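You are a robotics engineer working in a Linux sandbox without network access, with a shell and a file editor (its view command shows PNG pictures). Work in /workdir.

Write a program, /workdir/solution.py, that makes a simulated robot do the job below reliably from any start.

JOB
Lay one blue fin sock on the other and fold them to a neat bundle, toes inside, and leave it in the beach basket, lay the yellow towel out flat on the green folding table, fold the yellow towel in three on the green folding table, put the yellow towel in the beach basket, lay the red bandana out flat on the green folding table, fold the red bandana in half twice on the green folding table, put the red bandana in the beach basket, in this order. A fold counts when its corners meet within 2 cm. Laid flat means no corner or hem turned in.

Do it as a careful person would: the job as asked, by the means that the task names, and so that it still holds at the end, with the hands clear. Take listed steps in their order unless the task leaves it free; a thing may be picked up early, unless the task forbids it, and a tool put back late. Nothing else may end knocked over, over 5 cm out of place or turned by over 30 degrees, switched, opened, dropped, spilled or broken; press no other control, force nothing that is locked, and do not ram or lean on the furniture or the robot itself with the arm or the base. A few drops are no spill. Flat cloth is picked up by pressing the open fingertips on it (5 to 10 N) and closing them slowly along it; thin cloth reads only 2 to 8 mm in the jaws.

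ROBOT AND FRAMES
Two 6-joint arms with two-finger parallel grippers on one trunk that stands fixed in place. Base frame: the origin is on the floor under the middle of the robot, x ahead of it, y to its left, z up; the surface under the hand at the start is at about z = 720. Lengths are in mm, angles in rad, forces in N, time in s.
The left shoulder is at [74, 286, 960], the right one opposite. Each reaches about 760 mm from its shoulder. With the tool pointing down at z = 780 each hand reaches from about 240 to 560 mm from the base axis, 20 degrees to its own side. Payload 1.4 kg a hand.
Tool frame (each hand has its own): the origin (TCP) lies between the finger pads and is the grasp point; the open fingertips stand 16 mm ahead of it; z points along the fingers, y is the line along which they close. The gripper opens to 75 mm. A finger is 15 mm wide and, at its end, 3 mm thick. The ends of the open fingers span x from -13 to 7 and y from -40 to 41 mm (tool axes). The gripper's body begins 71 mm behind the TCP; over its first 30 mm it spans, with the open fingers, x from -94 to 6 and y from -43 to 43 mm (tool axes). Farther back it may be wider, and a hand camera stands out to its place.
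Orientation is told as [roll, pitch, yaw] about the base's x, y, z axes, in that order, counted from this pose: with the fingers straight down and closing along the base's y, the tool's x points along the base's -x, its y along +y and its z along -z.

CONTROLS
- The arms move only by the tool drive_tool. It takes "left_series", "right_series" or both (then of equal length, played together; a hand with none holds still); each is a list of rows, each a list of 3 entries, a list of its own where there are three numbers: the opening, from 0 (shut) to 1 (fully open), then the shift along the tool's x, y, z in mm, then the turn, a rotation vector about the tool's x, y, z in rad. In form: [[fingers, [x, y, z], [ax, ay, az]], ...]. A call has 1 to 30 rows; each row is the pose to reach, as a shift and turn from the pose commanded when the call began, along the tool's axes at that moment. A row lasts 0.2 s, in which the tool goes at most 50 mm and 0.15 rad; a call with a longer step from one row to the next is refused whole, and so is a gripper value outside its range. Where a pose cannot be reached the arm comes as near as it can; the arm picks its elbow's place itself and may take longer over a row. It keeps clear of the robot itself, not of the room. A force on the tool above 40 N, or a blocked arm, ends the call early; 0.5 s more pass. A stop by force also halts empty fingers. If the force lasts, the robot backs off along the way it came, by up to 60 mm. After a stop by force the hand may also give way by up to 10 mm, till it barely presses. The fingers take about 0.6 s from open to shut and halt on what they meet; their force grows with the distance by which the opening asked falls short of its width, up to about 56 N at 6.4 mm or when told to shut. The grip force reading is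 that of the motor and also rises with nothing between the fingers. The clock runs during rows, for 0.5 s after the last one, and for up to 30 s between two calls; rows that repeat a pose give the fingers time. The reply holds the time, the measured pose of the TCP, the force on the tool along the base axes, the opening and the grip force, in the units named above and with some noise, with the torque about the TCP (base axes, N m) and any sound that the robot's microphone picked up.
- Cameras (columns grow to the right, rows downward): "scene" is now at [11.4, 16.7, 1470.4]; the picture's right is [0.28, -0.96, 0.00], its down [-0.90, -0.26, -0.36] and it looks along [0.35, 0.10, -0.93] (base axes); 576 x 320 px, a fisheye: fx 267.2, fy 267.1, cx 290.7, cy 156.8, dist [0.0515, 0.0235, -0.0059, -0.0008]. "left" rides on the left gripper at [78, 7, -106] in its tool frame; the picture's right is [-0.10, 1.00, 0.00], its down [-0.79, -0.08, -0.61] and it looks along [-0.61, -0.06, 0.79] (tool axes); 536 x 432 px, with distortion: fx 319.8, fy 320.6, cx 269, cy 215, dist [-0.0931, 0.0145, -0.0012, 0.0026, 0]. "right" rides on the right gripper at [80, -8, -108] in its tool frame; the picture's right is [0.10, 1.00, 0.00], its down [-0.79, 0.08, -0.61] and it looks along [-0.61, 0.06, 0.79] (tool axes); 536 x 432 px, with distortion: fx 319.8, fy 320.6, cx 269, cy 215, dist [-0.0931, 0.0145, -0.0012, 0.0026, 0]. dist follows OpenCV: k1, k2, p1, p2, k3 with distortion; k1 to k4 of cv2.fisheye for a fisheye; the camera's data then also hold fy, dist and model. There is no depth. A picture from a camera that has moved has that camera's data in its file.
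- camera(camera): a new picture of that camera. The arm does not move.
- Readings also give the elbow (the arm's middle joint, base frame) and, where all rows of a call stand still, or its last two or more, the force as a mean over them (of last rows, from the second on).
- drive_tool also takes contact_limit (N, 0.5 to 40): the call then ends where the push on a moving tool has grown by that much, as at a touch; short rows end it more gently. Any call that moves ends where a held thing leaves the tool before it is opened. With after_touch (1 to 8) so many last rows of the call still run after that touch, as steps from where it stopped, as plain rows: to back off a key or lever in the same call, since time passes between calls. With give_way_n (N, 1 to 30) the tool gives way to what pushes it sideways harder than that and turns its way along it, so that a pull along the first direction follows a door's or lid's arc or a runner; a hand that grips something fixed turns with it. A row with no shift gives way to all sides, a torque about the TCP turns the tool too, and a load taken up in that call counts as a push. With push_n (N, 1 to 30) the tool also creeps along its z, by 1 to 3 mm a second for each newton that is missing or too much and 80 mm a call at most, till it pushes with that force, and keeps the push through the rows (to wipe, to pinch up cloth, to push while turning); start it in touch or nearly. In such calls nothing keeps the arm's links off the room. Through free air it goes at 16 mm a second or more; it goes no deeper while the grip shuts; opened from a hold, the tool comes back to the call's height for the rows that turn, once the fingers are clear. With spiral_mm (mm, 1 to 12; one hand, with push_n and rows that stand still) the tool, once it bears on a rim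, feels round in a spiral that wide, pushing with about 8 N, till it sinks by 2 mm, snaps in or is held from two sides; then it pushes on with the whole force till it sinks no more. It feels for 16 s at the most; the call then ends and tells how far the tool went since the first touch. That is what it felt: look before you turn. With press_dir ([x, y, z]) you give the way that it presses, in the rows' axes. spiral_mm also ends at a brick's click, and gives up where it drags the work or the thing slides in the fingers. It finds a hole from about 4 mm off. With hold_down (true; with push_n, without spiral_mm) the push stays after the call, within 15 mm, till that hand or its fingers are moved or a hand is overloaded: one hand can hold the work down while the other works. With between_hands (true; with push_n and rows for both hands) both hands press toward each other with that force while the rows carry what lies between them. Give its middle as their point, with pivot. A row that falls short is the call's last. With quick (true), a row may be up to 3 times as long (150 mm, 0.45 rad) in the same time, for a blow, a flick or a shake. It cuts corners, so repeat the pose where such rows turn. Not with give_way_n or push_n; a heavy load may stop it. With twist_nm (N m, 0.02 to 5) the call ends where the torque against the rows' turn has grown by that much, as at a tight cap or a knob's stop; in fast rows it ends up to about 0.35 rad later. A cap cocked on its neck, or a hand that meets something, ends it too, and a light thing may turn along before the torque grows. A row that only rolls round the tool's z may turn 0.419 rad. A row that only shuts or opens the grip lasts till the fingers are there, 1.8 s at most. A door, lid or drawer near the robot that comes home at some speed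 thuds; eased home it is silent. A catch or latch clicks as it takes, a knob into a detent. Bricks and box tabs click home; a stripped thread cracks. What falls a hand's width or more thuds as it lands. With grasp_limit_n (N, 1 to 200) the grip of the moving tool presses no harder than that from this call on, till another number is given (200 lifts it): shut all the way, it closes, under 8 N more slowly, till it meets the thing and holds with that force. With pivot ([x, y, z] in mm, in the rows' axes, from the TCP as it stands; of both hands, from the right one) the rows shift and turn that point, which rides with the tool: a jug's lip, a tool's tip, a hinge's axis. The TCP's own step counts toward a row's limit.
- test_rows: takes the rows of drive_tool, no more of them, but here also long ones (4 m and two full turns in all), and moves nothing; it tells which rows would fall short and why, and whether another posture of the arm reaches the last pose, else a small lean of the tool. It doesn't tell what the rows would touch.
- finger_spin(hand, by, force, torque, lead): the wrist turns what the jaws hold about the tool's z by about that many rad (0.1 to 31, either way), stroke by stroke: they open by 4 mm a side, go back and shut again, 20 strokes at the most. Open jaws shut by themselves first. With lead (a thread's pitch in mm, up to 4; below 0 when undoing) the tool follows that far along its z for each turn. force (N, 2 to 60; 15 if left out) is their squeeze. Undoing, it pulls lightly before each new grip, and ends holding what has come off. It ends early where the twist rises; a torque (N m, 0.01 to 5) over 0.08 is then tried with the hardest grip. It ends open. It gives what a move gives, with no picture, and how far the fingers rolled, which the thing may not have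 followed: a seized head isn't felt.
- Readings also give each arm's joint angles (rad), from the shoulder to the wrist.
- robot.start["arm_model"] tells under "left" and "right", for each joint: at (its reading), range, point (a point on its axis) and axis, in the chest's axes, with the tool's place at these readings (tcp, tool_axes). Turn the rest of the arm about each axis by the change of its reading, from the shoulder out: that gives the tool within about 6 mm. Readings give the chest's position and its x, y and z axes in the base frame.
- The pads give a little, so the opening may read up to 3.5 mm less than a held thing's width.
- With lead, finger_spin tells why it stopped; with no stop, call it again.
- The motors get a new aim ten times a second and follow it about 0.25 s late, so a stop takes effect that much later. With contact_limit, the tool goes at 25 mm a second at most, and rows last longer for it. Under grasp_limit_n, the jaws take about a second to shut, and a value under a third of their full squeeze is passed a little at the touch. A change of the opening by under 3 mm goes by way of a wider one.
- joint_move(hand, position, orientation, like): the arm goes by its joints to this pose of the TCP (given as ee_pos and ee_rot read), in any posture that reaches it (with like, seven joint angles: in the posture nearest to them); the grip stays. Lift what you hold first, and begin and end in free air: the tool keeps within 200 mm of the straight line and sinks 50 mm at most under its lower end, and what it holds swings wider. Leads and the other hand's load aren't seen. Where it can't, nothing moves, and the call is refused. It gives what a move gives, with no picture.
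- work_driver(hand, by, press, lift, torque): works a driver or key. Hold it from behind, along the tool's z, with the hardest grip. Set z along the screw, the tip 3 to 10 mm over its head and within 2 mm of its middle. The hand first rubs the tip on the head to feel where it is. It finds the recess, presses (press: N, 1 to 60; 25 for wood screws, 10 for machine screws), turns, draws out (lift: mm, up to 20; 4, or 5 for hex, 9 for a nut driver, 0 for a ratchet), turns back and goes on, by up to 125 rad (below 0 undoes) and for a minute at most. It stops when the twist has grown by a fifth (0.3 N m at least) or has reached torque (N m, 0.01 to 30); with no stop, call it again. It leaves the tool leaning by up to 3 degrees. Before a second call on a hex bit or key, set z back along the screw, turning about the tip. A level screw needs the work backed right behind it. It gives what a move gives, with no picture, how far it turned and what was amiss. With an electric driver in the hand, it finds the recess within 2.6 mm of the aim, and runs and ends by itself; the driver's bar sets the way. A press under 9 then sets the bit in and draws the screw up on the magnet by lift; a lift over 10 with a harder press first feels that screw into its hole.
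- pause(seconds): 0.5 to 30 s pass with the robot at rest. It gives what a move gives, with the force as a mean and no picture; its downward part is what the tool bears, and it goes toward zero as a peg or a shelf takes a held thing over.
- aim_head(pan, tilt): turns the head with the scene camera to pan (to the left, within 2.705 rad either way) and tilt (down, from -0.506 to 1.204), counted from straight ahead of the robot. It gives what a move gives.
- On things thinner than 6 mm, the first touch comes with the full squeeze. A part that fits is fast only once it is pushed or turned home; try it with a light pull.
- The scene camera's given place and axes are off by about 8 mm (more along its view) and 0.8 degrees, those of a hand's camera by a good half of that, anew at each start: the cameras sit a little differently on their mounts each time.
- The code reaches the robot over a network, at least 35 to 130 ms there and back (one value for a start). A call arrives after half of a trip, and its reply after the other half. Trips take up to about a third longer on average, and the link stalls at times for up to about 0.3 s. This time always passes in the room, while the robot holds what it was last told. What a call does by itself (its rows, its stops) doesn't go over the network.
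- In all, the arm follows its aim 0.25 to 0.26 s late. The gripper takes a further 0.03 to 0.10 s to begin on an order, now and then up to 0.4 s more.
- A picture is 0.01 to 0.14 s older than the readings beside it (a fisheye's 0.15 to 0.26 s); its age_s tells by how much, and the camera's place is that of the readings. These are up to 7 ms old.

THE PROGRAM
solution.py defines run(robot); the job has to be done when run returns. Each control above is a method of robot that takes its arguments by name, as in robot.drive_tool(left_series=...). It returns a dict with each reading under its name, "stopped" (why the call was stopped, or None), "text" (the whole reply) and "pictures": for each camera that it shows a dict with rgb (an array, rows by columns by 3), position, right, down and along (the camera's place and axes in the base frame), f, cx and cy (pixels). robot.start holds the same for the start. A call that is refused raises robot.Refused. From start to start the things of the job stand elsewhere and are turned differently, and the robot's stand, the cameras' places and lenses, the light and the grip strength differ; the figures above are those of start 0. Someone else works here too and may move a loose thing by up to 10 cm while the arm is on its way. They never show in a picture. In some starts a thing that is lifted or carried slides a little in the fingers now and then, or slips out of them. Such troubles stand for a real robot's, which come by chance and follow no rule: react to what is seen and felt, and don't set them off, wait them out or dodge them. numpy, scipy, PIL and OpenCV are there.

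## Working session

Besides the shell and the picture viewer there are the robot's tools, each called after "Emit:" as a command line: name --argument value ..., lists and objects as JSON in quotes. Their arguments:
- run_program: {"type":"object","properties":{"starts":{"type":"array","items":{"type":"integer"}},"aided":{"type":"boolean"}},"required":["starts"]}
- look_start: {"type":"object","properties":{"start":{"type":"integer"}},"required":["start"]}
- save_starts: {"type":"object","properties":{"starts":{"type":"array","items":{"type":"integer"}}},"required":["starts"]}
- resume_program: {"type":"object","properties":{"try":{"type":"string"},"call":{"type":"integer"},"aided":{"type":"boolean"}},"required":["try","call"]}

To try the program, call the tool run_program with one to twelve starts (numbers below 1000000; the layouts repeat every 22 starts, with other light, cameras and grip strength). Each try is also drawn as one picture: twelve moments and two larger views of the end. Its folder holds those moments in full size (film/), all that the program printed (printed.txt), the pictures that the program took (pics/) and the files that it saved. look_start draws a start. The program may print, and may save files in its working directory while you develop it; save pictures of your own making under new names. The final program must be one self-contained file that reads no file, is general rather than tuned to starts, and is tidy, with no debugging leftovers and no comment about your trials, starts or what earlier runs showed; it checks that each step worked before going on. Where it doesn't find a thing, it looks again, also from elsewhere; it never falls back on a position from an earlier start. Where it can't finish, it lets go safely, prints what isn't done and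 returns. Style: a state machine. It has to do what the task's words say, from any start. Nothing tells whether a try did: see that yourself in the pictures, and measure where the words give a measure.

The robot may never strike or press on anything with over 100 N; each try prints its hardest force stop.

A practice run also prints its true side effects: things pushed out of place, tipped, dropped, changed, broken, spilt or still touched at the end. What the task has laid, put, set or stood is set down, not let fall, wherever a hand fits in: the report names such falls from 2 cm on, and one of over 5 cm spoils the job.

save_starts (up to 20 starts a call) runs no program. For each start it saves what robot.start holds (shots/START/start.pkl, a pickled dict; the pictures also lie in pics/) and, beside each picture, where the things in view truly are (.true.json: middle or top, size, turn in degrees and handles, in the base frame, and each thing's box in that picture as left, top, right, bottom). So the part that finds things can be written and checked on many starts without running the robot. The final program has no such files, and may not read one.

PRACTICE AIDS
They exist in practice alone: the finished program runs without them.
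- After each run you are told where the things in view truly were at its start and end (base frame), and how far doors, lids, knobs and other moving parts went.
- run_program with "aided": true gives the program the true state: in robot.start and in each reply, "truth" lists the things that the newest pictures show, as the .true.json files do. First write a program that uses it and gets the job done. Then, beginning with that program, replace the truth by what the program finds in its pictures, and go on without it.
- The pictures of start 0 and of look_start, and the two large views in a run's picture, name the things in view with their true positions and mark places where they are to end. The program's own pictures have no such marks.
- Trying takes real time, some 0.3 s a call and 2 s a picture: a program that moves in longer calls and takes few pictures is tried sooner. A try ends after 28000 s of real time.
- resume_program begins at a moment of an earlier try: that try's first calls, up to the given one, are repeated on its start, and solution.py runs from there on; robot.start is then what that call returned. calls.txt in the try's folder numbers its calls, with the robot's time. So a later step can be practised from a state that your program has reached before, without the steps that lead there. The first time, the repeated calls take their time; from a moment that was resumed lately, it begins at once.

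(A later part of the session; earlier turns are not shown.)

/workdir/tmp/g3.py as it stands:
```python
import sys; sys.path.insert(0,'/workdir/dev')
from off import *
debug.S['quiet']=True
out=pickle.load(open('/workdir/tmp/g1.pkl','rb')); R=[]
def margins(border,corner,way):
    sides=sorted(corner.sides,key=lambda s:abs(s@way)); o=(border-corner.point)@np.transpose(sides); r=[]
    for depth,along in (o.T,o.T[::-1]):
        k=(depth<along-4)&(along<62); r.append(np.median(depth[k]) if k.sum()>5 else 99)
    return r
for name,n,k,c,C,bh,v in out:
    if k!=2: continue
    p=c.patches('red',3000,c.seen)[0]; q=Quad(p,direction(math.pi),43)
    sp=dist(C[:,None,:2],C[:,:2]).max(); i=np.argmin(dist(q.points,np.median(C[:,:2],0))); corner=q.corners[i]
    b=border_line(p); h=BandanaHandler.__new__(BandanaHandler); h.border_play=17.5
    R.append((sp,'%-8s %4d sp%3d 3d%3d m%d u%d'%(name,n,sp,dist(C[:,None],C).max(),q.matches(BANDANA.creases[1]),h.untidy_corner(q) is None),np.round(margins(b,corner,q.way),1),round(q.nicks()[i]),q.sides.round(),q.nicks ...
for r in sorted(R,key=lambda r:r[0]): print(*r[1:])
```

```bash
cd /workdir && sed -n 1,480p solution.py
```

```text
import copy
import functools
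import itertools
import math

import cv2
import numpy as np
from scipy import ndimage
from scipy.spatial import cKDTree
from scipy.spatial.transform import Rotation

TABLE_Z = 720.0
SHOULDER_Z = 960.0
JAW = 75.0
HANDS = ("left", "right")
SIDE = {"left": 1.0, "right": -1.0}
OTHER = {"left": "right", "right": "left"}
ARM_BASE = {hand: np.array([60.0, 300.0 * SIDE[hand]]) for hand in HANDS}
UPPER_ARM, FOREARM, WRIST_LINK, ELBOW_CRANK = 264.0, 252.3, 74.0, 0.2403
WRIST_TO_TCP = np.array([44.1, 0.0, 166.4])
TCP_TO_TIP = np.array([4.0, 0.0, 16.0])
FINGERS_DOWN = np.diag([-1.0, 1.0, -1.0])
UP = np.array([0.0, 0.0, 1.0])
PLATE_FRONT = 152.0
MAX_TWIST = 1.85
JOINT_STIFFNESS = np.array([68e3, 68e3, 68e3, 16e3, 16e3, 16e3])

# A pose is an array: the fingertips' place, the tool's yaw, tilt and roll, and the jaws' gap.
X, Y, Z, YAW, TILT, ROLL, GAP = range(7)


# What a state tells: its step is seen to be done, it has acted and must look again, or an earlier step has come undone.
DONE, AGAIN, UNDONE = range(3)


class Setback(Exception):
    """A step did not work out; the state machine looks again and carries on from what it sees."""


# ---------------------------------------------------------------- geometry

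def unit(v):
    v = np.asarray(v, float)
    return v / np.maximum(np.linalg.norm(v, axis=-1, keepdims=True), 1e-9)


def dist(a, b):
    return np.linalg.norm(np.asarray(a, float) - np.asarray(b, float), axis=-1)


def heading(v):
    return math.atan2(v[1], v[0])


def direction(angle):
    return np.array([math.cos(angle), math.sin(angle)])


def perp(v):
    v = np.asarray(v, float)
    return np.stack([-v[..., 1], v[..., 0]], -1)


def turned(v, angle):
    return np.asarray(v, float) * math.cos(angle) + perp(v) * math.sin(angle)


def wrap(angle, period=2 * math.pi):
    return (angle + period / 2) % period - period / 2


def off_line(points, start, end):
    """How far points lie from the stretch between start and end."""
    share = np.clip((points - start) @ (end - start) / dist(start, end)**2, 0, 1)
    return dist(points, start + share[..., None] * (end - start))


def spin(rotvec):
    return cv2.Rodrigues(np.asarray(rotvec, float))[0]


# ---------------------------------------------------------------- arm model

def tool_axes(pose):
    """Axes of a tool whose fingers lean by the pose's tilt toward its yaw, and by its roll to the left of that."""
    return spin(pose[YAW] * UP) @ spin([pose[ROLL], -pose[TILT], 0.0]) @ FINGERS_DOWN


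def tool_angles(axes):
    """The yaw, tilt and roll that give these axes."""
    lean = unit(axes[:2, 2]) * math.acos(np.clip(-axes[2, 2], -1, 1))
    yaw = heading((spin([*perp(lean), 0.0]) @ axes @ FINGERS_DOWN)[:, 0])
    return (yaw, *turned(lean, -yaw))


def solve_arm(hand, pose):
    """Joint angles (signed as on the right arm) for a pose, and the reach to spare in mm."""
    axes = tool_axes(pose)
    x, y, z = axes.T
    wrist = pose[:3] - axes @ (WRIST_TO_TCP + TCP_TO_TIP)
    q1 = heading(wrist[:2] - ARM_BASE[hand])
    out = np.array([math.cos(q1), math.sin(q1), 0.0])
    pitch = math.atan2(z @ out, z[2]) % (2 * math.pi)
    q5 = math.asin(max(-1.0, min(1.0, z[1] * out[0] - z[0] * out[1])))
    hinge = out * math.cos(pitch) - UP * math.sin(pitch)
    q6 = math.atan2(-(hinge @ y), hinge @ x)
    r = math.hypot(*(wrist[:2] - ARM_BASE[hand])) - 20.0 - WRIST_LINK * math.sin(pitch)
    h = wrist[2] - SHOULDER_Z - WRIST_LINK * math.cos(pitch)
    span = math.hypot(r, h)
    cosine = (span**2 - UPPER_ARM**2 - FOREARM**2) / (2 * UPPER_ARM * FOREARM)
    bend = math.acos(max(-1.0, min(1.0, cosine)))
    q2 = math.atan2(r, h) - math.atan2(FOREARM * math.sin(bend), UPPER_ARM + FOREARM * math.cos(bend))
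    q3 = bend + ELBOW_CRANK
    return np.array([q1, q2, q3, pitch - q2 - q3, q5, q6]), UPPER_ARM + FOREARM - span


def arm_frames(hand, q):
    """The chain shoulder, elbow, wrist pitch joint, wrist, TCP, and the tool's axes."""
    out = np.array([math.cos(q[0]), math.sin(q[0]), 0.0])
    across = np.array([-out[1], out[0], 0.0])

    def link(angle):
        return out * math.sin(angle) + UP * math.cos(angle)

    pitch = q[1] + q[2] + q[3]
    shoulder = np.array([*ARM_BASE[hand], SHOULDER_Z]) + 20.0 * out
    elbow = shoulder + UPPER_ARM * link(q[1])
    knuckle = elbow + FOREARM * link(q[1] + q[2] - ELBOW_CRANK)
    wrist = knuckle + WRIST_LINK * link(pitch)
    hinge = link(pitch + math.pi / 2)
    z = link(pitch) * math.cos(q[4]) + across * math.sin(q[4])
    side = across * math.cos(q[4]) - link(pitch) * math.sin(q[4])
    x = hinge * math.cos(q[5]) + side * math.sin(q[5])
    y = side * math.cos(q[5]) - hinge * math.sin(q[5])
    axes = np.array([x, y, z]).T
    return np.array([shoulder, elbow, knuckle, wrist, wrist + axes @ WRIST_TO_TCP]), axes


# Balls (x, y, z, radius) in the tool frame that cover the fingers, the gripper and its camera.
TOOL_BALLS = np.array([[-8, 0, -20, 14], [-25, 0, -50, 28], [-82, 36, -88, 32], [-82, -36, -88, 32], [-20, 38, -80, 29],
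                       [-20, -38, -80, 29], [-44, 0, -130, 34], [25, 0, -115, 14], [85, 0, -112, 26]], float)
PLATE_MARGINS = np.array([8, 8, 8, 8, 8, 8, 8, 18, 0, 0])


def arm_balls(hand, q):
    """Balls (x, y, z, radius) that cover the arm; those of the tool come first."""
    chain, axes = arm_frames(hand, q)
    tool = np.column_stack([chain[4] + TOOL_BALLS[:, :3] @ axes.T, TOOL_BALLS[:, 3]])
    links = np.vstack([chain[3], np.linspace(chain[2], chain[1], 7), np.linspace(chain[1], chain[0], 7)[1:]])
    return np.vstack([tool, np.column_stack([links, [54, 74] + [66] * 5 + [72] * 7])])


def plate_gap(hand, q):
    """How far the hand and wrist keep from the plate that carries the arms."""
    balls = arm_balls(hand, q)[1:len(TOOL_BALLS) + 2]
    plate = np.clip(balls[:, :3], [-100, -410, 0], [PLATE_FRONT, 410, 895])
    return (dist(balls[:, :3], plate) - np.minimum(balls[:, 3], 46) - PLATE_MARGINS).min()


def within_reach(hand, pose, spare=12.0):
    """Whether the arm takes this pose clear of its joint stops, its own plate and the table."""
    q, left_over = solve_arm(hand, pose)
    if left_over < spare or not (abs(q[0]) < 2.3 and -1.2 < q[1] < 1.95 and q[2] < 2.92
                                 and abs(q[3]) < 1.42 and abs(q[4]) < 1.3 and abs(q[5]) < 1.95):
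        return False
    balls = arm_balls(hand, q)[2:len(TOOL_BALLS)]
    margin = 13 + np.clip((dist(pose[:2], ARM_BASE[hand]) - 480) / 3, 0, 25)
    return bool(plate_gap(hand, q) > margin and (balls[:, 2] - balls[:, 3] > TABLE_Z + 8).all())


def balls_gap(a, b):
    """The least distance between two sets of balls, or between each two of two rows of such sets."""
    a, b = a[..., :, None, :], b[..., None, :, :]
    return (dist(a[..., :3], b[..., :3]) - a[..., 3] - b[..., 3]).min((-1, -2))


def pose_balls(hand, pose):
    return arm_balls(hand, solve_arm(hand, pose)[0])


def arms_gap(poses):
    """The distance between the two arms at these poses."""
    return balls_gap(*(pose_balls(hand, poses[hand]) for hand in HANDS))


def outward(hand, xy):
    """The heading from the arm's base to a point."""
    return heading(np.asarray(xy[:2], float) - ARM_BASE[hand])


def stance(hand, xy, height, yaw=None, tilt=0.0, gap=0.0, max_tilt=2.1, min_tilt=-0.4, spare=16.0):
    """The pose at this height over the table that leans most nearly by tilt; None if there is none."""
    yaw = outward(hand, xy) if yaw is None else yaw
    leans = tilt + 0.1 * np.array(sorted(range(-12, 22), key=abs))
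    for lean in leans[(leans <= max(max_tilt, tilt)) & (leans >= min(min_tilt, tilt))]:
        pose = np.array([xy[0], xy[1], TABLE_Z + height, yaw, lean, 0.0, gap])
        if within_reach(hand, pose, spare):
            return pose
    return None


def leaned(hand, pose, lean):
    """The pose with the fingers leaning further away from the arm's base."""
    pose = np.array(pose, float)
    pose[TILT:GAP] += lean * direction(outward(hand, pose) - pose[YAW])
    return pose


LEANS = 0.08 * np.array(sorted(range(-6, 28), key=abs))


def poise(hand, xy, height, yaw=None, lean=(0.0, 0.0), spare=16.0):
    """A pose for carrying, as near to this yaw and lean (base axes) as the arm allows; None if there is none."""
    bearing = outward(hand, xy)
    twist = 0.0 if yaw is None else np.clip(yaw - bearing, -MAX_TWIST, MAX_TWIST)
    for yaw in bearing + np.linspace(twist, 0.0, 1 + int(abs(twist) / 0.2)):
        pose = np.array([xy[0], xy[1], TABLE_Z + height, yaw, *turned(lean, -yaw), 0.0])
        for more in LEANS:
            if within_reach(hand, leaned(hand, pose, more), spare):
                return leaned(hand, pose, more)
    return None


def pressing(hand, pose, force):
    """The pose to command so that the soft joints press the fingertips straight down where they stand in this one."""
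    def tip_frame(q):
        chain, axes = arm_frames(hand, q)
        return chain[4] + axes @ TCP_TO_TIP, axes

    q = solve_arm(hand, pose)[0]
    levers = np.array([tip_frame(q + 1e-4 * step)[0][2] - tip_frame(q)[0][2] for step in np.eye(6)]) / 1e-4
    tip, axes = tip_frame(q - force * levers / JOINT_STIFFNESS)
    yaw, tilt, roll = tool_angles(axes)
    return np.array([*tip, pose[YAW] + wrap(yaw - pose[YAW]), tilt, roll, pose[GAP]])


def lean_of(pose):
    return turned(pose[TILT:GAP], pose[YAW])


def altered(pose, xy=None, height=None, gap=None, rise=0.0):
    pose = np.array(pose, float)
    if xy is not None:
        pose[:2] = xy
    if height is not None:
        pose[Z] = TABLE_Z + height
    if gap is not None:
        pose[GAP] = gap
    pose[Z] += rise
    return pose


# ---------------------------------------------------------------- pictures

TABLE_COLOUR = np.array([0.68, 1.0, 0.85], np.float32)


def disc(radius):
    size = 2 * max(1, int(round(radius))) + 1
    return cv2.getStructuringElement(cv2.MORPH_ELLIPSE, (size, size))


def grown(mask, radius):
    return cv2.dilate(mask.astype(np.uint8), disc(radius)) > 0


def shrunk(mask, radius):
    return cv2.erode(mask.astype(np.uint8), disc(radius)) > 0


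def pieces(mask, least):
    """The connected parts of a mask with at least so many pixels, largest first."""
    count, labels, stats, _ = cv2.connectedComponentsWithStats(mask.astype(np.uint8))
    order = sorted(range(1, count), key=lambda i: -stats[i, cv2.CC_STAT_AREA])
    return [labels == i for i in order if stats[i, cv2.CC_STAT_AREA] >= least]


def coloured(image, name):
    """Which pixels have this colour, in an image scaled so that the table shows as TABLE_COLOUR."""
    r, g, b = image[..., 0], image[..., 1], image[..., 2]
    if name == "green":
        return (g > 1.14 * r) & (g < 2.3 * r + 0.05) & (b < 1.03 * g) & (b > 0.62 * g) & (g > 0.22)
    if name == "blue":
        return (b > 1.3 * g + 0.03) & (b > 1.8 * r + 0.05)
    if name == "yellow":
        return (r > 0.92 * g) & (r < 1.55 * g) & (b < 0.66 * g - 0.03) & (g > 0.25)
    if name == "red":
        return (r > 1.55 * g + 0.04) & (r > 1.6 * b + 0.04) & (b > 0.62 * g - 0.04)
    if name == "white":
        return (r > 0.9 * g) & (r > 0.9 * b) & (r > 0.85)
    if name == "tan":
        return (r > 1.0 * g) & (r < 1.8 * g) & (b < 0.75 * g) & (g > 0.1)
    if name == "weave":
        return (r > 0.92 * g) & (r < 1.6 * g) & (b < 0.75 * g) & ((b > 0.45 * g) | (g - b < 0.42))
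    return (image.max(-1) < 0.55) & (image.max(-1) - image.min(-1) < 0.09)


class View:
    """One picture with the model of the camera that took it."""

    def __init__(self, picture):
        self.rgb = np.ascontiguousarray(picture["rgb"], dtype=np.uint8)
        self.origin = np.array(picture["position"], float)
        self.axes = np.array([picture[k] for k in ("right", "down", "along")], float).T
        self.focal = np.array([picture["f"], picture.get("fy", picture["f"])], float)
        self.centre = np.array([picture["cx"], picture["cy"]], float)
        self.fisheye = picture.get("model") == "fisheye"
        self.lens = np.array(picture.get("dist", np.zeros(5)), float)
        self.image = None
        self.hidden = np.zeros(self.rgb.shape[:2], bool)

    def balance(self, fallback):
        """Scales the colours by those of the table, and returns the table's colour."""
        rows, cols = np.mgrid[2:self.rgb.shape[0]:6, 2:self.rgb.shape[1]:6].reshape(2, -1)
        x, y = self.on_plane(np.column_stack([cols, rows]), TABLE_Z).T
        samples = self.rgb[rows, cols].astype(np.float32)
        r, g, b = samples.T
        table = ((g > 1.17 * r) & (g < 2.1 * r) & (b < 1.12 * g) & (b > 0.65 * g) & (g > 40)
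                 & (x > 150) & (x < 850) & (abs(y) < 700))
        colour = np.median(samples[table], axis=0) if table.sum() > 120 else fallback
        self.image = self.rgb.astype(np.float32) * (TABLE_COLOUR / colour).astype(np.float32)
        return colour

    def remounted(self, mount):
        """This view with the camera shifted (mm) and turned (mrad) along its own axes."""
        view = copy.copy(self)
        view.origin = self.origin + self.axes @ mount[:3]
        view.axes = self.axes @ spin(mount[3:] / 1000)
        return view

    def pixels(self, points):
        """Where points of the base frame show; far outside the picture if they do not."""
        local = (np.asarray(points, float) - self.origin) @ self.axes
        x, y, z = local[..., 0], local[..., 1], local[..., 2]
        k = self.lens
        if self.fisheye:
            r = np.maximum(np.hypot(x, y), 1e-9)
            t = np.arctan2(r, z)
            t2 = t * t
            scale = t * (1 + t2 * (k[0] + t2 * (k[1] + t2 * (k[2] + t2 * k[3])))) / r
            u, v, seen = x * scale, y * scale, t < 1.45
        else:
            depth = np.maximum(z, 1e-3)
            x, y = x / depth, y / depth
            r2 = np.minimum(x * x + y * y, 4.0)
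            scale = 1 + r2 * (k[0] + r2 * (k[1] + r2 * k[4]))
            u = x * scale + 2 * k[2] * x * y + k[3] * (r2 + 2 * x * x)
            v = y * scale + k[2] * (r2 + 2 * y * y) + 2 * k[3] * x * y
            seen = r2 < 2.2
        return np.where(seen[..., None], np.stack([u, v], -1) * self.focal + self.centre, -1e4)

    def rays(self, pixels):
        pixels = np.asarray(pixels, float).reshape(-1, 1, 2)
        matrix = np.array([[self.focal[0], 0, self.centre[0]], [0, self.focal[1], self.centre[1]], [0, 0, 1]])
        undistort = cv2.fisheye.undistortPoints if self.fisheye else cv2.undistortPoints
        flat = undistort(pixels, matrix, self.lens).reshape(-1, 2)
        return np.column_stack([flat, np.ones(len(flat))]) @ self.axes.T

    def on_plane(self, pixels, z):
        rays = self.rays(pixels)
        return self.origin[:2] + rays[:, :2] * ((z - self.origin[2]) / np.minimum(rays[:, 2:], -1e-3))


class Chart:
    """A view redrawn as seen from straight above: columns run along x, rows along y."""

    def __init__(self, view, low, high, step, height=3.0):
        self.low, self.step = np.array(low, float), step
        xs, ys = (np.arange(low[i], high[i], step) for i in range(2))
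        self.grid = np.stack(np.meshgrid(xs, ys), -1)
        level = np.full(self.grid.shape[:2] + (1,), TABLE_Z + height)
        where = view.pixels(np.concatenate([self.grid, level], -1)).astype(np.float32)
        self.image = cv2.remap(view.image, where, None, cv2.INTER_LINEAR)
        self.seen = cv2.remap((~view.hidden).astype(np.float32), where, None, cv2.INTER_LINEAR) > 0.99

    def complete_with(self, other):
        fresh = other.seen & ~self.seen
        self.image[fresh] = other.image[fresh]
        self.seen |= fresh

    def mask(self, colour):
        return coloured(self.image, colour) & self.seen

    def cells(self, xy):
        return (np.asarray(xy, float) - self.low) / self.step

    def at(self, layer, xy):
        """The values of a layer of this chart at points of the table."""
        cells = np.round(self.cells(xy)).astype(int)
        return layer[np.clip(cells[..., 1], 0, layer.shape[0] - 1), np.clip(cells[..., 0], 0, layer.shape[1] - 1)]

    def polygon(self, corners):
        layer = np.zeros(self.seen.shape, np.uint8)
        cv2.fillPoly(layer, [np.round(self.cells(corners)).astype(np.int32)], 1)
        return layer > 0

    def depth(self, mask):
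        """How many mm each cell lies inside the mask."""
        return np.minimum(cv2.distanceTransform(mask.astype(np.uint8), cv2.DIST_L2, 5), max(mask.shape)) * self.step

    def patches(self, colour, least, within=None):
        """The pieces of cloth of this colour, with their white pattern, from an area of least mm2 on."""
        allowed = self.seen if within is None else within
        mask = self.mask(colour) & allowed
        if colour != "blue":
            core = grown(shrunk(mask, 2 / self.step), 2 / self.step)
            mask = core | (self.mask("white") & allowed & grown(core, 26 / self.step))
            bridged = shrunk(grown(mask, 9 / self.step), 9 / self.step)
            mask |= bridged & ~self.mask("green") & self.seen
        mask = grown(shrunk(mask, 2 / self.step), 2 / self.step)
        found = [ndimage.binary_fill_holes(part) for part in pieces(mask, least / self.step**2)]
        return [Patch(self, part) for part in found if (part & self.mask(colour)).sum() > 0.3 * part.sum()]


class Patch:
    """The outline of a thing on a chart: points counter-clockwise, 2 mm apart."""

    SPACING = 2.0

    def __init__(self, chart, mask):
        self.chart, self.mask = chart, mask
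        self.area = mask.sum() * chart.step**2
        self.centre = chart.grid[mask].mean(0)
        contour = max(cv2.findContours(mask.astype(np.uint8), cv2.RETR_EXTERNAL, cv2.CHAIN_APPROX_NONE)[0], key=len)
        ring = contour[:, 0].astype(float)[::1 if cv2.contourArea(contour, True) > 0 else -1]
        ring = ndimage.gaussian_filter1d(chart.low + chart.step * ring, 1.0, axis=0, mode="wrap")
        ring = np.vstack([ring, ring[:1]])
        run = np.r_[0, np.cumsum(dist(ring[1:], ring[:-1]))]
        marks = np.linspace(0, run[-1], max(8, int(run[-1] / self.SPACING)), endpoint=False)
        ring = np.column_stack([np.interp(marks, run, ring[:, i]) for i in range(2)])
        self.normals = -perp(unit(np.roll(ring, -2, 0) - np.roll(ring, 2, 0)))
        self.outline = ring + 0.5 * chart.step * self.normals
        self.real = chart.at(shrunk(chart.seen, 3 / chart.step + 1), self.outline)
        inner = (self.outline > chart.low + 4) & (self.outline < chart.grid[-1, -1] - 4)
        self.real &= inner.all(1)

    def cells(self):
        return self.chart.grid[self.mask]

    def corners(self, leg=34.0, widest=2.3):
        """The places where the outline comes to a point."""
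        ring, count = self.outline, len(self.outline)
        k = int(leg / self.SPACING)
        before, after = unit(ring - np.roll(ring, k, 0)), unit(np.roll(ring, -k, 0) - ring)
        turn = np.arctan2((perp(before) * after).sum(1), (before * after).sum(1))
        peaks = (turn == ndimage.maximum_filter1d(turn, k, mode="wrap")) & (turn > math.pi - widest)
        peaks &= ndimage.minimum_filter1d(self.real, k, mode="wrap")
        return [Corner(*(ring[(i + way * np.arange(count // 2)) % count] for way in (1, -1)), k)
                for i in np.nonzero(peaks)[0] if count > 4 * k]


class Corner:
    """A point of an outline, with the two straight edges that leave it."""

    def __init__(self, onward, backward, k):
        self.edges, self.lengths, anchors, self.crook = [], [], [], 0.0
        for side in (onward, backward):
            leg = side[3:k + 1]
            way = np.linalg.eigh(np.cov(leg.T))[1][:, 1]
            way = way * np.sign(way @ (leg[-1] - leg[0]))
            off = abs((side - leg.mean(0)) @ perp(way))
            strays = np.nonzero(off[k:] > 3 + 0.16 * np.arange(len(off) - k))[0]
            self.edges.append(way)
            self.lengths.append(Patch.SPACING * (k + strays[0] if len(strays) else len(side)))
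            self.crook = max(self.crook, off[3:k + 1].max())
            anchors.append(leg.mean(0))
        self.angle = math.acos(np.clip(self.edges[0] @ self.edges[1], -1, 1))
        self.inward = unit(self.edges[0] + self.edges[1])
        normals = perp(self.edges)
        meet = np.linalg.lstsq(normals, (normals * anchors).sum(1), rcond=None)[0]
        self.blunt = float(dist(meet, onward[0]))
        self.point = meet if self.blunt < 7 else onward[0]

    def squareness(self):
        """How much this looks like one of the cloth's own corners lying free, from 0 to 1."""
        flaws = (self.angle - math.pi / 2) / 0.3, self.crook / 2.5, self.blunt / 9
        return math.exp(-0.5 * sum(flaw**2 for flaw in flaws))


class Rect:
```

```bash
cd /workdir && grep -n "# dbg" src/[a-h]*.py src/j*.py | cut -c1-200
```

```text
src/a_geometry.py:11:from debug import note, show, nearest, lowest, V, shots, true_state, true_local, own  # dbg
src/c_rig.py:161:        note("sweep", steps, level=2)  # dbg
src/c_rig.py:191:            note("   ", hand[0], np.round(path[-1], 2), "off", np.round(arm.tip() - path[-1][:3]), "F", arm.force, "w", arm.width, level=2)  # dbg
src/c_rig.py:211:            note("anchor", hand, arm.anchored, arm.tip() - arm.pose[:3])  # dbg
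src/d_calib.py:89:        note("calib", np.round(apart, 1), len(self.fingertips), np.round(self.values))  # dbg
src/f_bench.py:52:    note("rim", [round(f[0], 3) for f in fits])  # dbg
src/f_bench.py:89:    note("basket", before * 100, best[0] * 100, best[1].centre - basket.centre, best[1].angle - basket.angle)  # dbg
src/f_bench.py:186:        note("table", self.table.centre, self.table.size, "basket", self.basket.centre, self.basket.size, self.basket.angle)  # dbg
src/f_bench.py:187:        show("survey", at_rim[0], [self.basket.corners(), self.table.corners()])  # dbg
src/f_bench.py:310:                note("  lacks", lacks, level=2)  # dbg
src/f_bench.py:341:        note("pinch", {h: (rig.arms[h].tip().round(), rig.arms[h].force, round(rig.pose(h)[Z] - TABLE_Z)) for h in poses}, level=2)  # dbg
src/f_bench.py:349:        note("  width", {h: rig.arms[h].width for h in poses}, level=2)  # dbg
src/g_cloth.py:175:        note("FLAT", quad.excess(self.fabric.sides[::-1]).round(), quad.nicks().round(), quad.dent(), true_state(self.fabric.colour, quad.points))  # dbg
src/g_cloth.py:178:        note("  hems", np.array(list(map(self.hem_between, ends, np.roll(ends, 1)))))  # dbg
src/j_socks.py:46:        show("socks", chart, [upper.outline, self.lower.outline], [[s.point for s in astray.values()], [s.point + 40 * s.inward for s in astray.values()]], "blue")  # dbg
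src/j_socks.py:47:        note("SOCKS", [round(p.area) for p in patches], dist(upper.toe, self.lower.toe), dist(upper.cuff, self.lower.cuff), list(astray))  # dbg
src/j_socks.py:65:                note("drawback", hand, start, end.inward)  # dbg
src/j_socks.py:121:        shots(self.rig, [hand])  # dbg
src/j_socks.py:129:        show("sockfold", self.chart, [self.lower.outline], [[target], out[::40]], "blue"); note("SOCKFOLD", index, patch.area, len(out) * 4, Rect.around(patch.outline).size.round(),
src/j_socks.py:156:        if patches: show("insock", patches[0].chart, [bench.basket.corners(), patches[0].outline], [], "blue"); note("IN", patches[0].area, Rect.around(patches[0].outline).size.roun
```

```bash
cd /workdir && python3 tmp/g3.py | awk '{print $1,$2,$3,$4,$5,$6,$7,$8}' | grep "m1 u1"; sed -n 480,960p solution.py
```

```text
089/60 205 sp 11 3d 19 m1 u1
089/65 250 sp 11 3d 16 m1 u1
091/66 933 sp 11 3d 13 m1 u1
088/54 685 sp 12 3d 12 m1 u1
088/60 818 sp 12 3d 14 m1 u1
088/55 515 sp 14 3d 15 m1 u1
089/63 304 sp 15 3d 19 m1 u1
089/50 177 sp 15 3d 15 m1 u1
087/7 278 sp 17 3d 23 m1 u1
091/80 781 sp 18 3d 19 m1 u1
088/61 551 sp 19 3d 26 m1 u1
091/78 739 sp 19 3d 21 m1 u1
091/70 533 sp 20 3d 26 m1 u1
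091/74 749 sp 22 3d 28 m1 u1
091/68 700 sp 24 3d 24 m1 u1
087/0 267 sp 24 3d 24 m1 u1
089/60 386 sp 25 3d 34 m1 u1
088/50 517 sp 26 3d 27 m1 u1
091/82 502 sp 28 3d 30 m1 u1
class Rect:
    """A rectangle on the table: its middle, the heading of its first side, and its two sizes."""

    def __init__(self, centre, angle, size):
        self.centre, self.angle, self.size = np.array(centre, float), angle, np.array(size, float)
        self.axes = np.array([direction(angle), perp(direction(angle))])

    @classmethod
    def around(cls, points):
        """The smallest rectangle round the points, its first side the one nearer to the x axis."""
        centre, size, degrees = cv2.minAreaRect(np.asarray(points, np.float32))
        quarter = round(degrees / 90)
        return cls(centre, math.radians(degrees - 90 * quarter), size[::-1] if quarter % 2 else size)

    def corners(self, margin=0.0):
        signs = np.array([[-1, -1], [1, -1], [1, 1], [-1, 1]])
        return self.centre + (signs * (self.size / 2 + margin)) @ self.axes

    def inside(self, xy):
        """How far points lie inside; negative outside."""
        return (self.size / 2 - abs((np.asarray(xy, float) - self.centre) @ self.axes.T)).min(-1)


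# ---------------------------------------------------------------- the robot

ROW_TIME = 0.2
HEAD_TILT = 1.1
# What shut jaws read at most when they caught nothing, and after a cloth has slipped out of them.
EMPTY, EMPTIED = 0.75, 1.45
# Thick cloth is pinched up gently, so that it is not forced over a fingertip.
FULL_SQUEEZE, GENTLE_SQUEEZE = 200.0, 14.0
# Leans of the fingers, away from the arm's base and toward the robot, that may bring a pose into reach; least first.
EASINGS = sorted(itertools.product(0.02 * np.arange(-30, 60), (0.0, 0.05, 0.1, 0.2)), key=lambda lean: abs(lean[0]) + 4 * lean[1])


class Slid(Setback):
    """A move was stopped because some cloth left the fingers, though they still hold some."""


class Bumped(Setback):
    """A move was stopped because the fingers met something."""


def true_frame(hand, joints, errors):
    """The TCP and tool axes of an arm with these errors: six joint offsets (mrad), a base shift (mm)."""
    chain, axes = arm_frames(hand, joints + errors[:6] / 1000)
    return chain[4] + errors[6:], axes


class Arm:
    """What is known of one arm: its command, its readings and its calibration."""

    def __init__(self, hand, reply):
        self.hand = hand
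        self.errors = np.zeros(9)
        self.anchored, self.slipped, self.squeeze = False, False, FULL_SQUEEZE
        self.read(reply)
        self.resync()

    def read(self, reply):
        q = np.array(reply[self.hand + "_joint angles"], float)[[0, 1, 3, 4, 5, 6]]
        q[4] = math.pi / 2 - q[4]
        self.joints = q * np.where([1, 0, 0, 0, 1, 1], -SIDE[self.hand], 1.0)
        self.width = float(reply[self.hand + "_width"])
        self.force = np.array(reply[self.hand + "_force"], float)

    def frame(self):
        """The true TCP and tool axes, as far as they are known."""
        return true_frame(self.hand, self.joints, self.errors)

    def tip(self):
        tcp, axes = self.frame()
        return tcp + axes @ TCP_TO_TIP

    def holds(self):
        return self.pose[GAP] < 1 and self.width > (EMPTIED if self.slipped else EMPTY)

    def resync(self, gap=None):
        """Takes the measured pose for the commanded one."""
        chain, axes = arm_frames(self.hand, self.joints)
        self.sent = chain[4], axes
        self.pose = np.array([*self.tip(), *tool_angles(self.frame()[1]), self.width if gap is None else gap])
        self.pose[YAW] = self.joints[0] + wrap(self.pose[YAW] - self.joints[0])

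    def joints_for(self, pose):
        return solve_arm(self.hand, pose - np.r_[self.errors[6:], np.zeros(4)])[0] - self.errors[:6] / 1000

    def command_for(self, pose):
        """The TCP and tool axes to command so that the hand truly takes this pose."""
        chain, axes = arm_frames(self.hand, self.joints_for(pose))
        return chain[4], axes

    def leaned_into_reach(self, pose):
        """The pose, turned and tilted as little as is needed to keep the arm off its limits."""
        pose, twist = altered(pose), self.joints_for(pose)[5]
        pose[YAW] += twist - np.clip(twist, -2.0, 2.0)
        for change, back in EASINGS:
            trial = leaned(self.hand, pose, change)
            trial[TILT:GAP] += back * direction(math.pi - pose[YAW])
            q = self.joints_for(trial)
            if q[2] > ELBOW_CRANK + 0.4 and abs(q[3]) < 1.5 and plate_gap(self.hand, q) > 8:
                return trial
        raise Setback(f"the {self.hand} arm cannot reach {np.round(pose[:3])}")

    def row_for(self, pose):
        (origin, start), (tcp, axes) = self.sent, self.command_for(pose)
        return [float(np.clip(pose[GAP], 0.0, JAW) / JAW), (start.T @ (tcp - origin)).tolist(),
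                Rotation.from_matrix(start.T @ axes).as_rotvec().tolist()]


def hand_view(view, hand, joints, errors, mount):
    """A hand camera's view, put where an arm with these errors really holds it."""
    (read, read_axes), (true, true_axes) = arm_frames(hand, joints), true_frame(hand, joints, errors)
    view = view.remounted(mount)
    turn = true_axes @ read_axes.T
    view.origin, view.axes = true + turn @ (view.origin - read[4]), turn @ view.axes
    return view


class Rig:
    """Moves the arms by poses of the base frame and takes calibrated pictures."""

    def __init__(self, robot):
        self.robot = robot
        self.arms = {hand: Arm(hand, robot.start) for hand in HANDS}
        self.mounts = {name: np.zeros(6) for name in ("scene",) + HANDS}
        self.table_colours = {name: np.array([90.0, 132.0, 112.0]) for name in self.mounts}
        self.pan, self.at_rest, self.time = None, False, 0.0
        self.crowded, self.clashes = False, 0

    def pose(self, hand):
        return self.arms[hand].pose.copy()

    def read(self, reply):
        for arm in self.arms.values():
            arm.read(reply)
        self.at_rest, self.time = False, reply["time"]
        return reply

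    def rest(self):
        """Lets the robot come to rest, since a picture taken straight after a move still shows it on its way."""
        if not self.at_rest:
            self.read(self.robot.pause(seconds=0.5))
            self.at_rest = True

    def move(self, paths, speed=210.0, turn_rate=0.6, quick=False):
        """Takes the hands through their lists of poses together, starting and stopping gently."""
        if any(path is None or any(pose is None for pose in path) for path in paths.values()):
            raise Setback("a part of the way is out of reach")
        paths = {hand: np.atleast_2d(np.array(path, float)) for hand, path in paths.items()}
        legs = max(len(path) for path in paths.values())
        paths = {hand: np.vstack([self.pose(hand), path] + [path[-1]] * (legs - len(path)))
                 for hand, path in paths.items()}
        steps = np.array([np.diff(path, axis=0) for path in paths.values()])
        spans = np.maximum.reduce([np.linalg.norm(steps[..., :3], axis=-1) / speed,
                                   np.linalg.norm(steps[..., YAW:GAP], axis=-1) / turn_rate,
                                   abs(steps[..., GAP]) / min(speed, 110.0)]).max(0)
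        clock = np.r_[0, np.cumsum(np.maximum(spans, 1e-3))]
        count = math.ceil(clock[-1] / ROW_TIME)
        limit = 3.0 if quick else 1.0
        while True:
            pace = np.r_[0.5, np.ones(count - 1), 0.5] if count > 1 else np.ones(1)
            times = clock[-1] * np.cumsum(pace) / pace.sum()
            poses = {hand: [self.arms[hand].leaned_into_reach(np.array([np.interp(t, clock, c) for c in path.T]))
                            for t in times] for hand, path in paths.items()}
            excess = max(max(self.step_sizes(hand, poses[hand])) for hand in poses) / limit
            if excess < 1:
                break
            if count > 150:
                raise Setback("the way is not smooth enough to follow")
            count = math.ceil(count * min(excess, 1.5))
        for part in np.array_split(np.arange(len(times)), math.ceil(len(times) / 30)):
            try:
                self.play({hand: [poses[hand][i] for i in part] for hand in poses}, quick=quick)
            except Slid:
                lags = sum(dist(np.array(poses[hand])[part, :3], self.pose(hand)[:3]) for hand in poses)
                rest = {hand: poses[hand][part[lags.argmin()]:] for hand in poses}
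                return self.move(rest, speed, turn_rate, quick)

    def sweep(self, paths):
        """Takes the hands swiftly through their poses, one to a row wherever a row goes so far."""
        steps = np.max([self.step_sizes(hand, path) for hand, path in paths.items()], axis=0)
        marks = np.concatenate([i + np.linspace(0, 1, math.ceil(step / 2.95) + 1)[1:] for i, step in enumerate(steps)])
        self.play({hand: list(np.transpose([np.interp(marks, range(len(path) + 1), column)
                                            for column in np.vstack([self.pose(hand), path]).T]))
                   for hand, path in paths.items()}, quick=True)

    def step_sizes(self, hand, poses):
        """The steps to and between these poses, as shares of what one row may take."""
        arm = self.arms[hand]
        frames = [arm.sent] + [arm.command_for(pose) for pose in poses]
        return [max(dist(a[0], b[0]) / 49.0, np.linalg.norm(cv2.Rodrigues(a[1].T @ b[1])[0]) / 0.14)
                for a, b in zip(frames, frames[1:])]

    def play(self, poses, quick=False, squeeze=FULL_SQUEEZE):
        rows = {hand + "_series": [self.arms[hand].row_for(pose) for pose in poses[hand]] for hand in poses}
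        options = {"quick": True} if quick else {}
        if any(self.arms[hand].squeeze != squeeze for hand in poses):
            options["grasp_limit_n"] = squeeze
        try:
            reply = self.read(self.robot.drive_tool(**rows, **options))
        except self.robot.Refused as refusal:
            raise Setback(f"a move was refused: {refusal}") from None
        trouble = reply["stopped"] or ("out of reach" if "out of reach" in reply["text"] else None)
        for hand, path in poses.items():
            arm = self.arms[hand]
            arm.pose, arm.sent, arm.squeeze = path[-1], arm.command_for(path[-1]), squeeze
            if trouble:
                arm.resync(path[-1][GAP])
                arm.anchored = False
                arm.slipped |= "left the tool" in trouble and f"{hand} hand" in trouble
            arm.slipped &= path[-1][GAP] < 1
        self.crowded = "the other arm" in reply["text"]
        self.clashes += self.crowded
        if trouble and "left the tool" in trouble and all(self.arms[hand].holds() for hand in poses):
            raise Slid("the cloth slid in the fingers")
        arrived = all(dist(self.arms[hand].tip(), path[-1][:3]) < 28 for hand, path in poses.items())
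        if trouble and not (arrived and ("blocked" in trouble or "out of reach" in trouble)):
            raise (Bumped if "force on the tool" in trouble else Setback)(f"a move fell short: {trouble}")

    def anchor(self, hand):
        """Commands the present pose outright, since rows only ever count from the last command."""
        arm = self.arms[hand]
        if not arm.anchored:
            tcp, axes = arm.sent
            angles = Rotation.from_matrix(axes @ FINGERS_DOWN).as_euler("xyz")
            try:
                self.read(self.robot.joint_move(hand=hand, position=tcp.tolist(), orientation=angles.tolist()))
                arm.anchored = True
            except self.robot.Refused:
                arm.resync(arm.pose[GAP])

    def snapshot(self, camera):
        """A picture with the camera's place as the robot tells it."""
        self.rest()
        view = View(self.robot.camera(camera=camera)["pictures"][camera])
        self.table_colours[camera] = view.balance(self.table_colours[camera])
        return view

    def look_from_head(self, pan=0.0):
        if pan != self.pan:
            self.read(self.robot.aim_head(pan=pan, tilt=HEAD_TILT))
            self.pan = pan
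        view = self.snapshot("scene").remounted(self.mounts["scene"])
        layer = np.zeros(view.hidden.shape, np.uint8)
        for hand, arm in self.arms.items():
            balls = arm_balls(hand, arm.joints + arm.errors[:6] / 1000) + np.r_[arm.errors[6:], 0]
            balls[:2, 3] += arm.width / 2
            for ball, (u, v) in zip(balls, view.pixels(balls[:, :3])):
                radius = 1.15 * view.focal[0] * min(ball[3], 46) / dist(ball[:3], view.origin)
                cv2.circle(layer, (int(u), int(v)), int(radius), 1, -1)
        front = np.linspace([PLATE_FRONT + 4, -412, 895], [PLATE_FRONT + 4, 412, 895], 12)
        plate = view.pixels(np.vstack([front, front[::-1] - [200, 0, 0]]))
        cv2.fillPoly(layer, [plate[plate[:, 0] > -1e3].astype(np.int32)], 1)
        view.hidden = layer > 0
        return view

    def look_from_hand(self, hand):
        arm = self.arms[hand]
        view = hand_view(self.snapshot(hand), hand, arm.joints, arm.errors, self.mounts[hand])
        view.hidden = gripper_mask(view, *arm.frame(), arm.width)
        return view


def gripper_mask(view, tcp, axes, width):
    """The pixels of a hand camera's picture that show its own gripper."""
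    layer = np.zeros(view.hidden.shape, np.uint8)
    finger = np.array([[9, -2, 18], [9, 6, 18], [-14, -2, 16], [-14, 12, 8], [-75, -2, -70],
                       [-75, 42, -70], [-12, 42, -70], [-12, -2, -70]], float)
    solids = [(finger + [0, width / 2, 0]) * [1, side, 1] for side in (-1, 1)]
    solids.append(np.array(list(itertools.product((-96, 6), (-56, 56), (-62, -75))), float))
    for solid in solids:
        corners = view.pixels(tcp + solid @ axes.T)
        cv2.fillConvexPoly(layer, cv2.convexHull(corners[corners[:, 0] > -1e3].astype(np.int32)), 1)
    plain = np.any([coloured(view.image, name) for name in ("green", "blue", "yellow", "red")], axis=0)
    plain = grown(shrunk(plain | (view.image.min(-1) > 0.95), 2), 2)
    return grown((grown(layer, 14) & ~plain) | shrunk(layer, 35), 2)


# ---------------------------------------------------------------- calibration

class Calibration:
    """Finds the joint offsets and camera mounts that make all pictures and touches agree."""

    ARM_SPREAD = np.array([12.0, 20.0, 30.0, 60.0, 30.0, 45.0, 12.0, 6.0, 8.0])
    HAND_SPREAD = np.array([3.5, 3.5, 6.0, 7.0, 7.0, 7.0])
    SCENE_SPREAD = np.array([7.0, 7.0, 12.0, 11.0, 11.0, 11.0])
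    LEVEL = TABLE_Z + 4.0

    def __init__(self, scene, patches):
        self.scene = scene
        points = np.vstack([patch.outline[patch.real] for patch in patches])
        self.normals = np.vstack([patch.normals[patch.real] for patch in patches])
        self.marks = scene.pixels(self.lifted(points))
        self.low, self.high = points.min(0) - 70, points.max(0) + 70
        self.sightings, self.fingertips, self.touches = [], [], []
        self.spread = np.r_[self.SCENE_SPREAD, np.tile(np.r_[self.ARM_SPREAD, self.HAND_SPREAD], 2), 2.0]
        self.values = np.zeros(len(self.spread))

    def lifted(self, points):
        return np.column_stack([points, np.full(len(points), self.LEVEL)])

    @staticmethod
    def share(values, hand):
        """One arm's errors and its camera's mount."""
        part = values[6 + 15 * HANDS.index(hand):][:15]
        return part[:9], part[9:]

    def add_picture(self, arm, view, colour):
        chain, axes = arm_frames(arm.hand, arm.joints)
        view.hidden = gripper_mask(view, chain[4], axes, arm.width)
        patches = Chart(view, self.low, self.high, 1.0, self.LEVEL - TABLE_Z).patches(colour, 1500)
        if sum(patch.real.sum() for patch in patches) > 80:
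            points = np.vstack([patch.outline[patch.real] for patch in patches])[::3]
            normals = np.vstack([patch.normals[patch.real] for patch in patches])[::3]
            self.sightings.append((arm.hand, arm.joints, view, view.pixels(self.lifted(points)), normals))
        dark = grown(shrunk(coloured(cv2.blur(view.image, (3, 3)), "dark"), 1), 2)
        for side in (-1, 1):
            tip = chain[4] + axes @ [6.5, side * (arm.width / 2 + 1.8), 16.0]
            u, v = np.round(view.pixels(tip)).astype(int)
            parts = [part for part in pieces(dark[v - 32:v + 48, u - 32:u + 32], 120) if part[-1].any()]
            if parts:
                rows, cols = np.nonzero(parts[0])
                pixel = np.array([cols[rows <= rows.min() + 3].mean() + u - 32, rows.min() + v - 32])
                self.fingertips.append((arm.hand, view, tip, pixel))

    def add_touch(self, arm):
        self.touches.append((arm.hand, arm.joints))

    def seen_by_hands(self, values):
        return [hand_view(view, hand, joints, *self.share(values, hand)).on_plane(pixels, self.LEVEL)
                for hand, joints, view, pixels, _ in self.sightings]

    def misfits(self, values, pairs):
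        """Outline, fingertip, touch and prior misfits, each in units of its spread."""
        marks = self.scene.remounted(values[:6]).on_plane(self.marks, self.LEVEL)
        marks = marks + values[-1] * self.normals
        outline = [((points - marks[index]) * self.normals[index]).sum(1) * weight
                   for points, (index, weight) in zip(self.seen_by_hands(values), pairs)]
        tips = np.ravel([view.remounted(self.share(values, hand)[1]).pixels(tip) - pixel
                         for hand, view, tip, pixel in self.fingertips]) / 2.5
        heights, drifts = [], []
        for hand, joints in self.touches:
            tcp, axes = true_frame(hand, joints, self.share(values, hand)[0])
            heights.append(((tcp + axes @ [7.0, 0, 16.0])[2] - TABLE_Z) / 0.8)
        for hand in HANDS:
            joints = np.array([0.0, 0.7, 1.6, 0.84, 0.0, 0.0])
            errors = self.share(values, hand)[0]
            drifts.append((true_frame(hand, joints, errors)[0] - arm_frames(hand, joints)[0][4]) / 3.5)
        return np.concatenate([*outline, tips / (1 + tips**2 / 4)**0.25, heights, *drifts, values / self.spread])

    def solve(self):
        """Fits the values and returns how far the outlines typically still lie apart, in mm."""
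        apart = []
        for tolerance in (40, 40, 30, 20, 12, 8, 5, 4, 3, 3):
            marks = self.scene.remounted(self.values[:6]).on_plane(self.marks, self.LEVEL)
            marks = marks + self.values[-1] * self.normals
            tree = cKDTree(np.hstack([marks, 1.5 * tolerance * self.normals]))
            pairs, apart = [], []
            for points, sighting in zip(self.seen_by_hands(self.values), self.sightings):
                gaps, index = tree.query(np.hstack([points, 1.5 * tolerance * sighting[4]]))
                pairs.append((index, 2.0 / math.sqrt(len(points)) / (1 + (gaps / (1.5 * tolerance))**2)))
                apart.append(np.median(abs(((points - marks[index]) * self.normals[index]).sum(1))))
            misfit = self.misfits(self.values, pairs)
            slopes = np.array([self.misfits(self.values + 0.05 * step, pairs) - misfit
                               for step in np.eye(len(self.values))]).T / 0.05
            self.values = self.values - np.linalg.lstsq(slopes, misfit, rcond=None)[0]
        return float(np.median(apart)) if apart else math.inf

    def apply(self, rig):
        rig.mounts["scene"] = self.values[:6]
        for hand, arm in rig.arms.items():
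            arm.errors, rig.mounts[hand] = self.share(self.values, hand)
            sent = arm.sent
            arm.resync(arm.pose[GAP])
            arm.sent = sent


# ---------------------------------------------------------------- planning grips

PINCH_TILT = 0.62
ARMS_APART = 14.0
HOVER = 60.0


def seen_outlines(patches):
    return np.vstack([np.zeros((0, 2))] + [patch.outline[patch.real] for patch in patches])


class Spot:
    """A place to pinch: one finger comes down so deep inside the cloth's outline, the other a gap further out."""

    YAWS = 24
    # The grips that came to nothing since the last one that worked.
    balked = []

    def __init__(self, point, inward, depth, slack=0.55, pointed=False, gap=None):
        self.point, self.inward, self.depth = np.array(point, float), unit(inward), depth
        self.slack, self.pointed = slack, pointed
        self.gap = gap or depth + 12.0

    def shifted(self, by):
        spot = copy.copy(self)
        spot.point = self.point + by
        return spot

    def carried(self, pivot, goal, turn):
        """This spot once the cloth's point at the pivot has come to the goal, and the cloth has turned."""
        spot = copy.copy(self)
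        spot.point, spot.inward = goal + turned(self.point - pivot, turn), turned(self.inward, turn)
        return spot

    def sighted(self, patches):
        """Where this spot lies on outlines seen anew; None if it is not there."""
        seen = [corner.point for patch in patches for corner in patch.corners()
                if self.pointed and corner.inward @ self.inward > 0.7 and dist(corner.point, self.point) < 30]
        seen = seen or [point for patch in patches for point in patch.outline[patch.real] if dist(point, self.point) < 35]
        return min(seen, key=lambda point: dist(point, self.point), default=None)

    def closing(self, pose):
        """The way from the outer to the inner finger of a hand in this pose."""
        across = perp(direction(pose[YAW]))
        return across * np.sign(across @ self.inward)

    def pose(self, like, deeper=0.0, dip=0.0):
        """The pinch's pose for a hand that is turned like this one, rolled by dip onto its outer finger."""
        gap, closing = min(JAW, self.gap + deeper), self.closing(like)
        pose = altered(like, self.point + (self.depth + deeper) * self.inward - gap / 2 * closing, gap=gap)
        pose[ROLL] += dip * (closing @ perp(direction(pose[YAW])))
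        return pose

    def options(self, hand, tilts=(0.0,)):
        """The poses with which this hand can pinch here, each with its awkwardness, handiest first."""
        if dist(self.point, ARM_BASE[hand]) > 670:
            return []
        bearing, found = outward(hand, self.point), []
        for angle in np.linspace(0, 2 * math.pi, self.YAWS, endpoint=False):
            off = abs(wrap(angle, math.pi))
            twist = wrap(heading(perp(self.inward)) + angle - bearing)
            if off > self.slack or abs(twist) > MAX_TWIST:
                continue
            upright = self.pose([0, 0, TABLE_Z, bearing + twist, 0, 0, 0])
            for tilt in tilts:
                pose = stance(hand, upright[:2], 0, upright[YAW], tilt, upright[GAP], PINCH_TILT)
                if pose is not None and within_reach(hand, altered(pose, height=HOVER), 6.0):
                    failures = sum(grip.resembles(hand, pose) for grip in self.balked)
                    found.append((off**2 + 0.1 * abs(twist) + 0.5 * abs(pose[TILT]) + 0.5 * failures, pose))
        return sorted(found, key=lambda option: option[0])


class HemCorner(Spot):
    """The place where two straight sides of a flat cloth meet, whatever the shape of its very tip."""

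    YAWS = 36

    def __init__(self, point, sides, depth, gap=None):
        super().__init__(point, sides[0] + sides[1], depth, slack=0.55, gap=gap)
        self.sides = sides

    def sighted(self, patches):
        ring = seen_outlines(patches) - self.point
        shifts = []
        for along, inward in (self.sides, self.sides[::-1]):
            beside = ring[(abs(ring @ along - 60) < 40) & (abs(ring @ inward) < np.minimum(30, ring @ along - 5))]
            if len(beside) >= 6:
                shifts.append(np.median(beside @ inward) * inward)
        return self.point + sum(shifts) if shifts else None


class Flank(Spot):
    """A place on a flat cloth's side, to be pinched with both fingers on the cloth, closing along that side."""

    INSET = 22.0

    def __init__(self, point, along, across):
        super().__init__(point, along, 0.0, gap=50.0)
        self.across = across

    def pose(self, like, deeper=0.0, dip=0.0):
        return altered(like, self.point + self.INSET * self.across, gap=self.gap + deeper)
```

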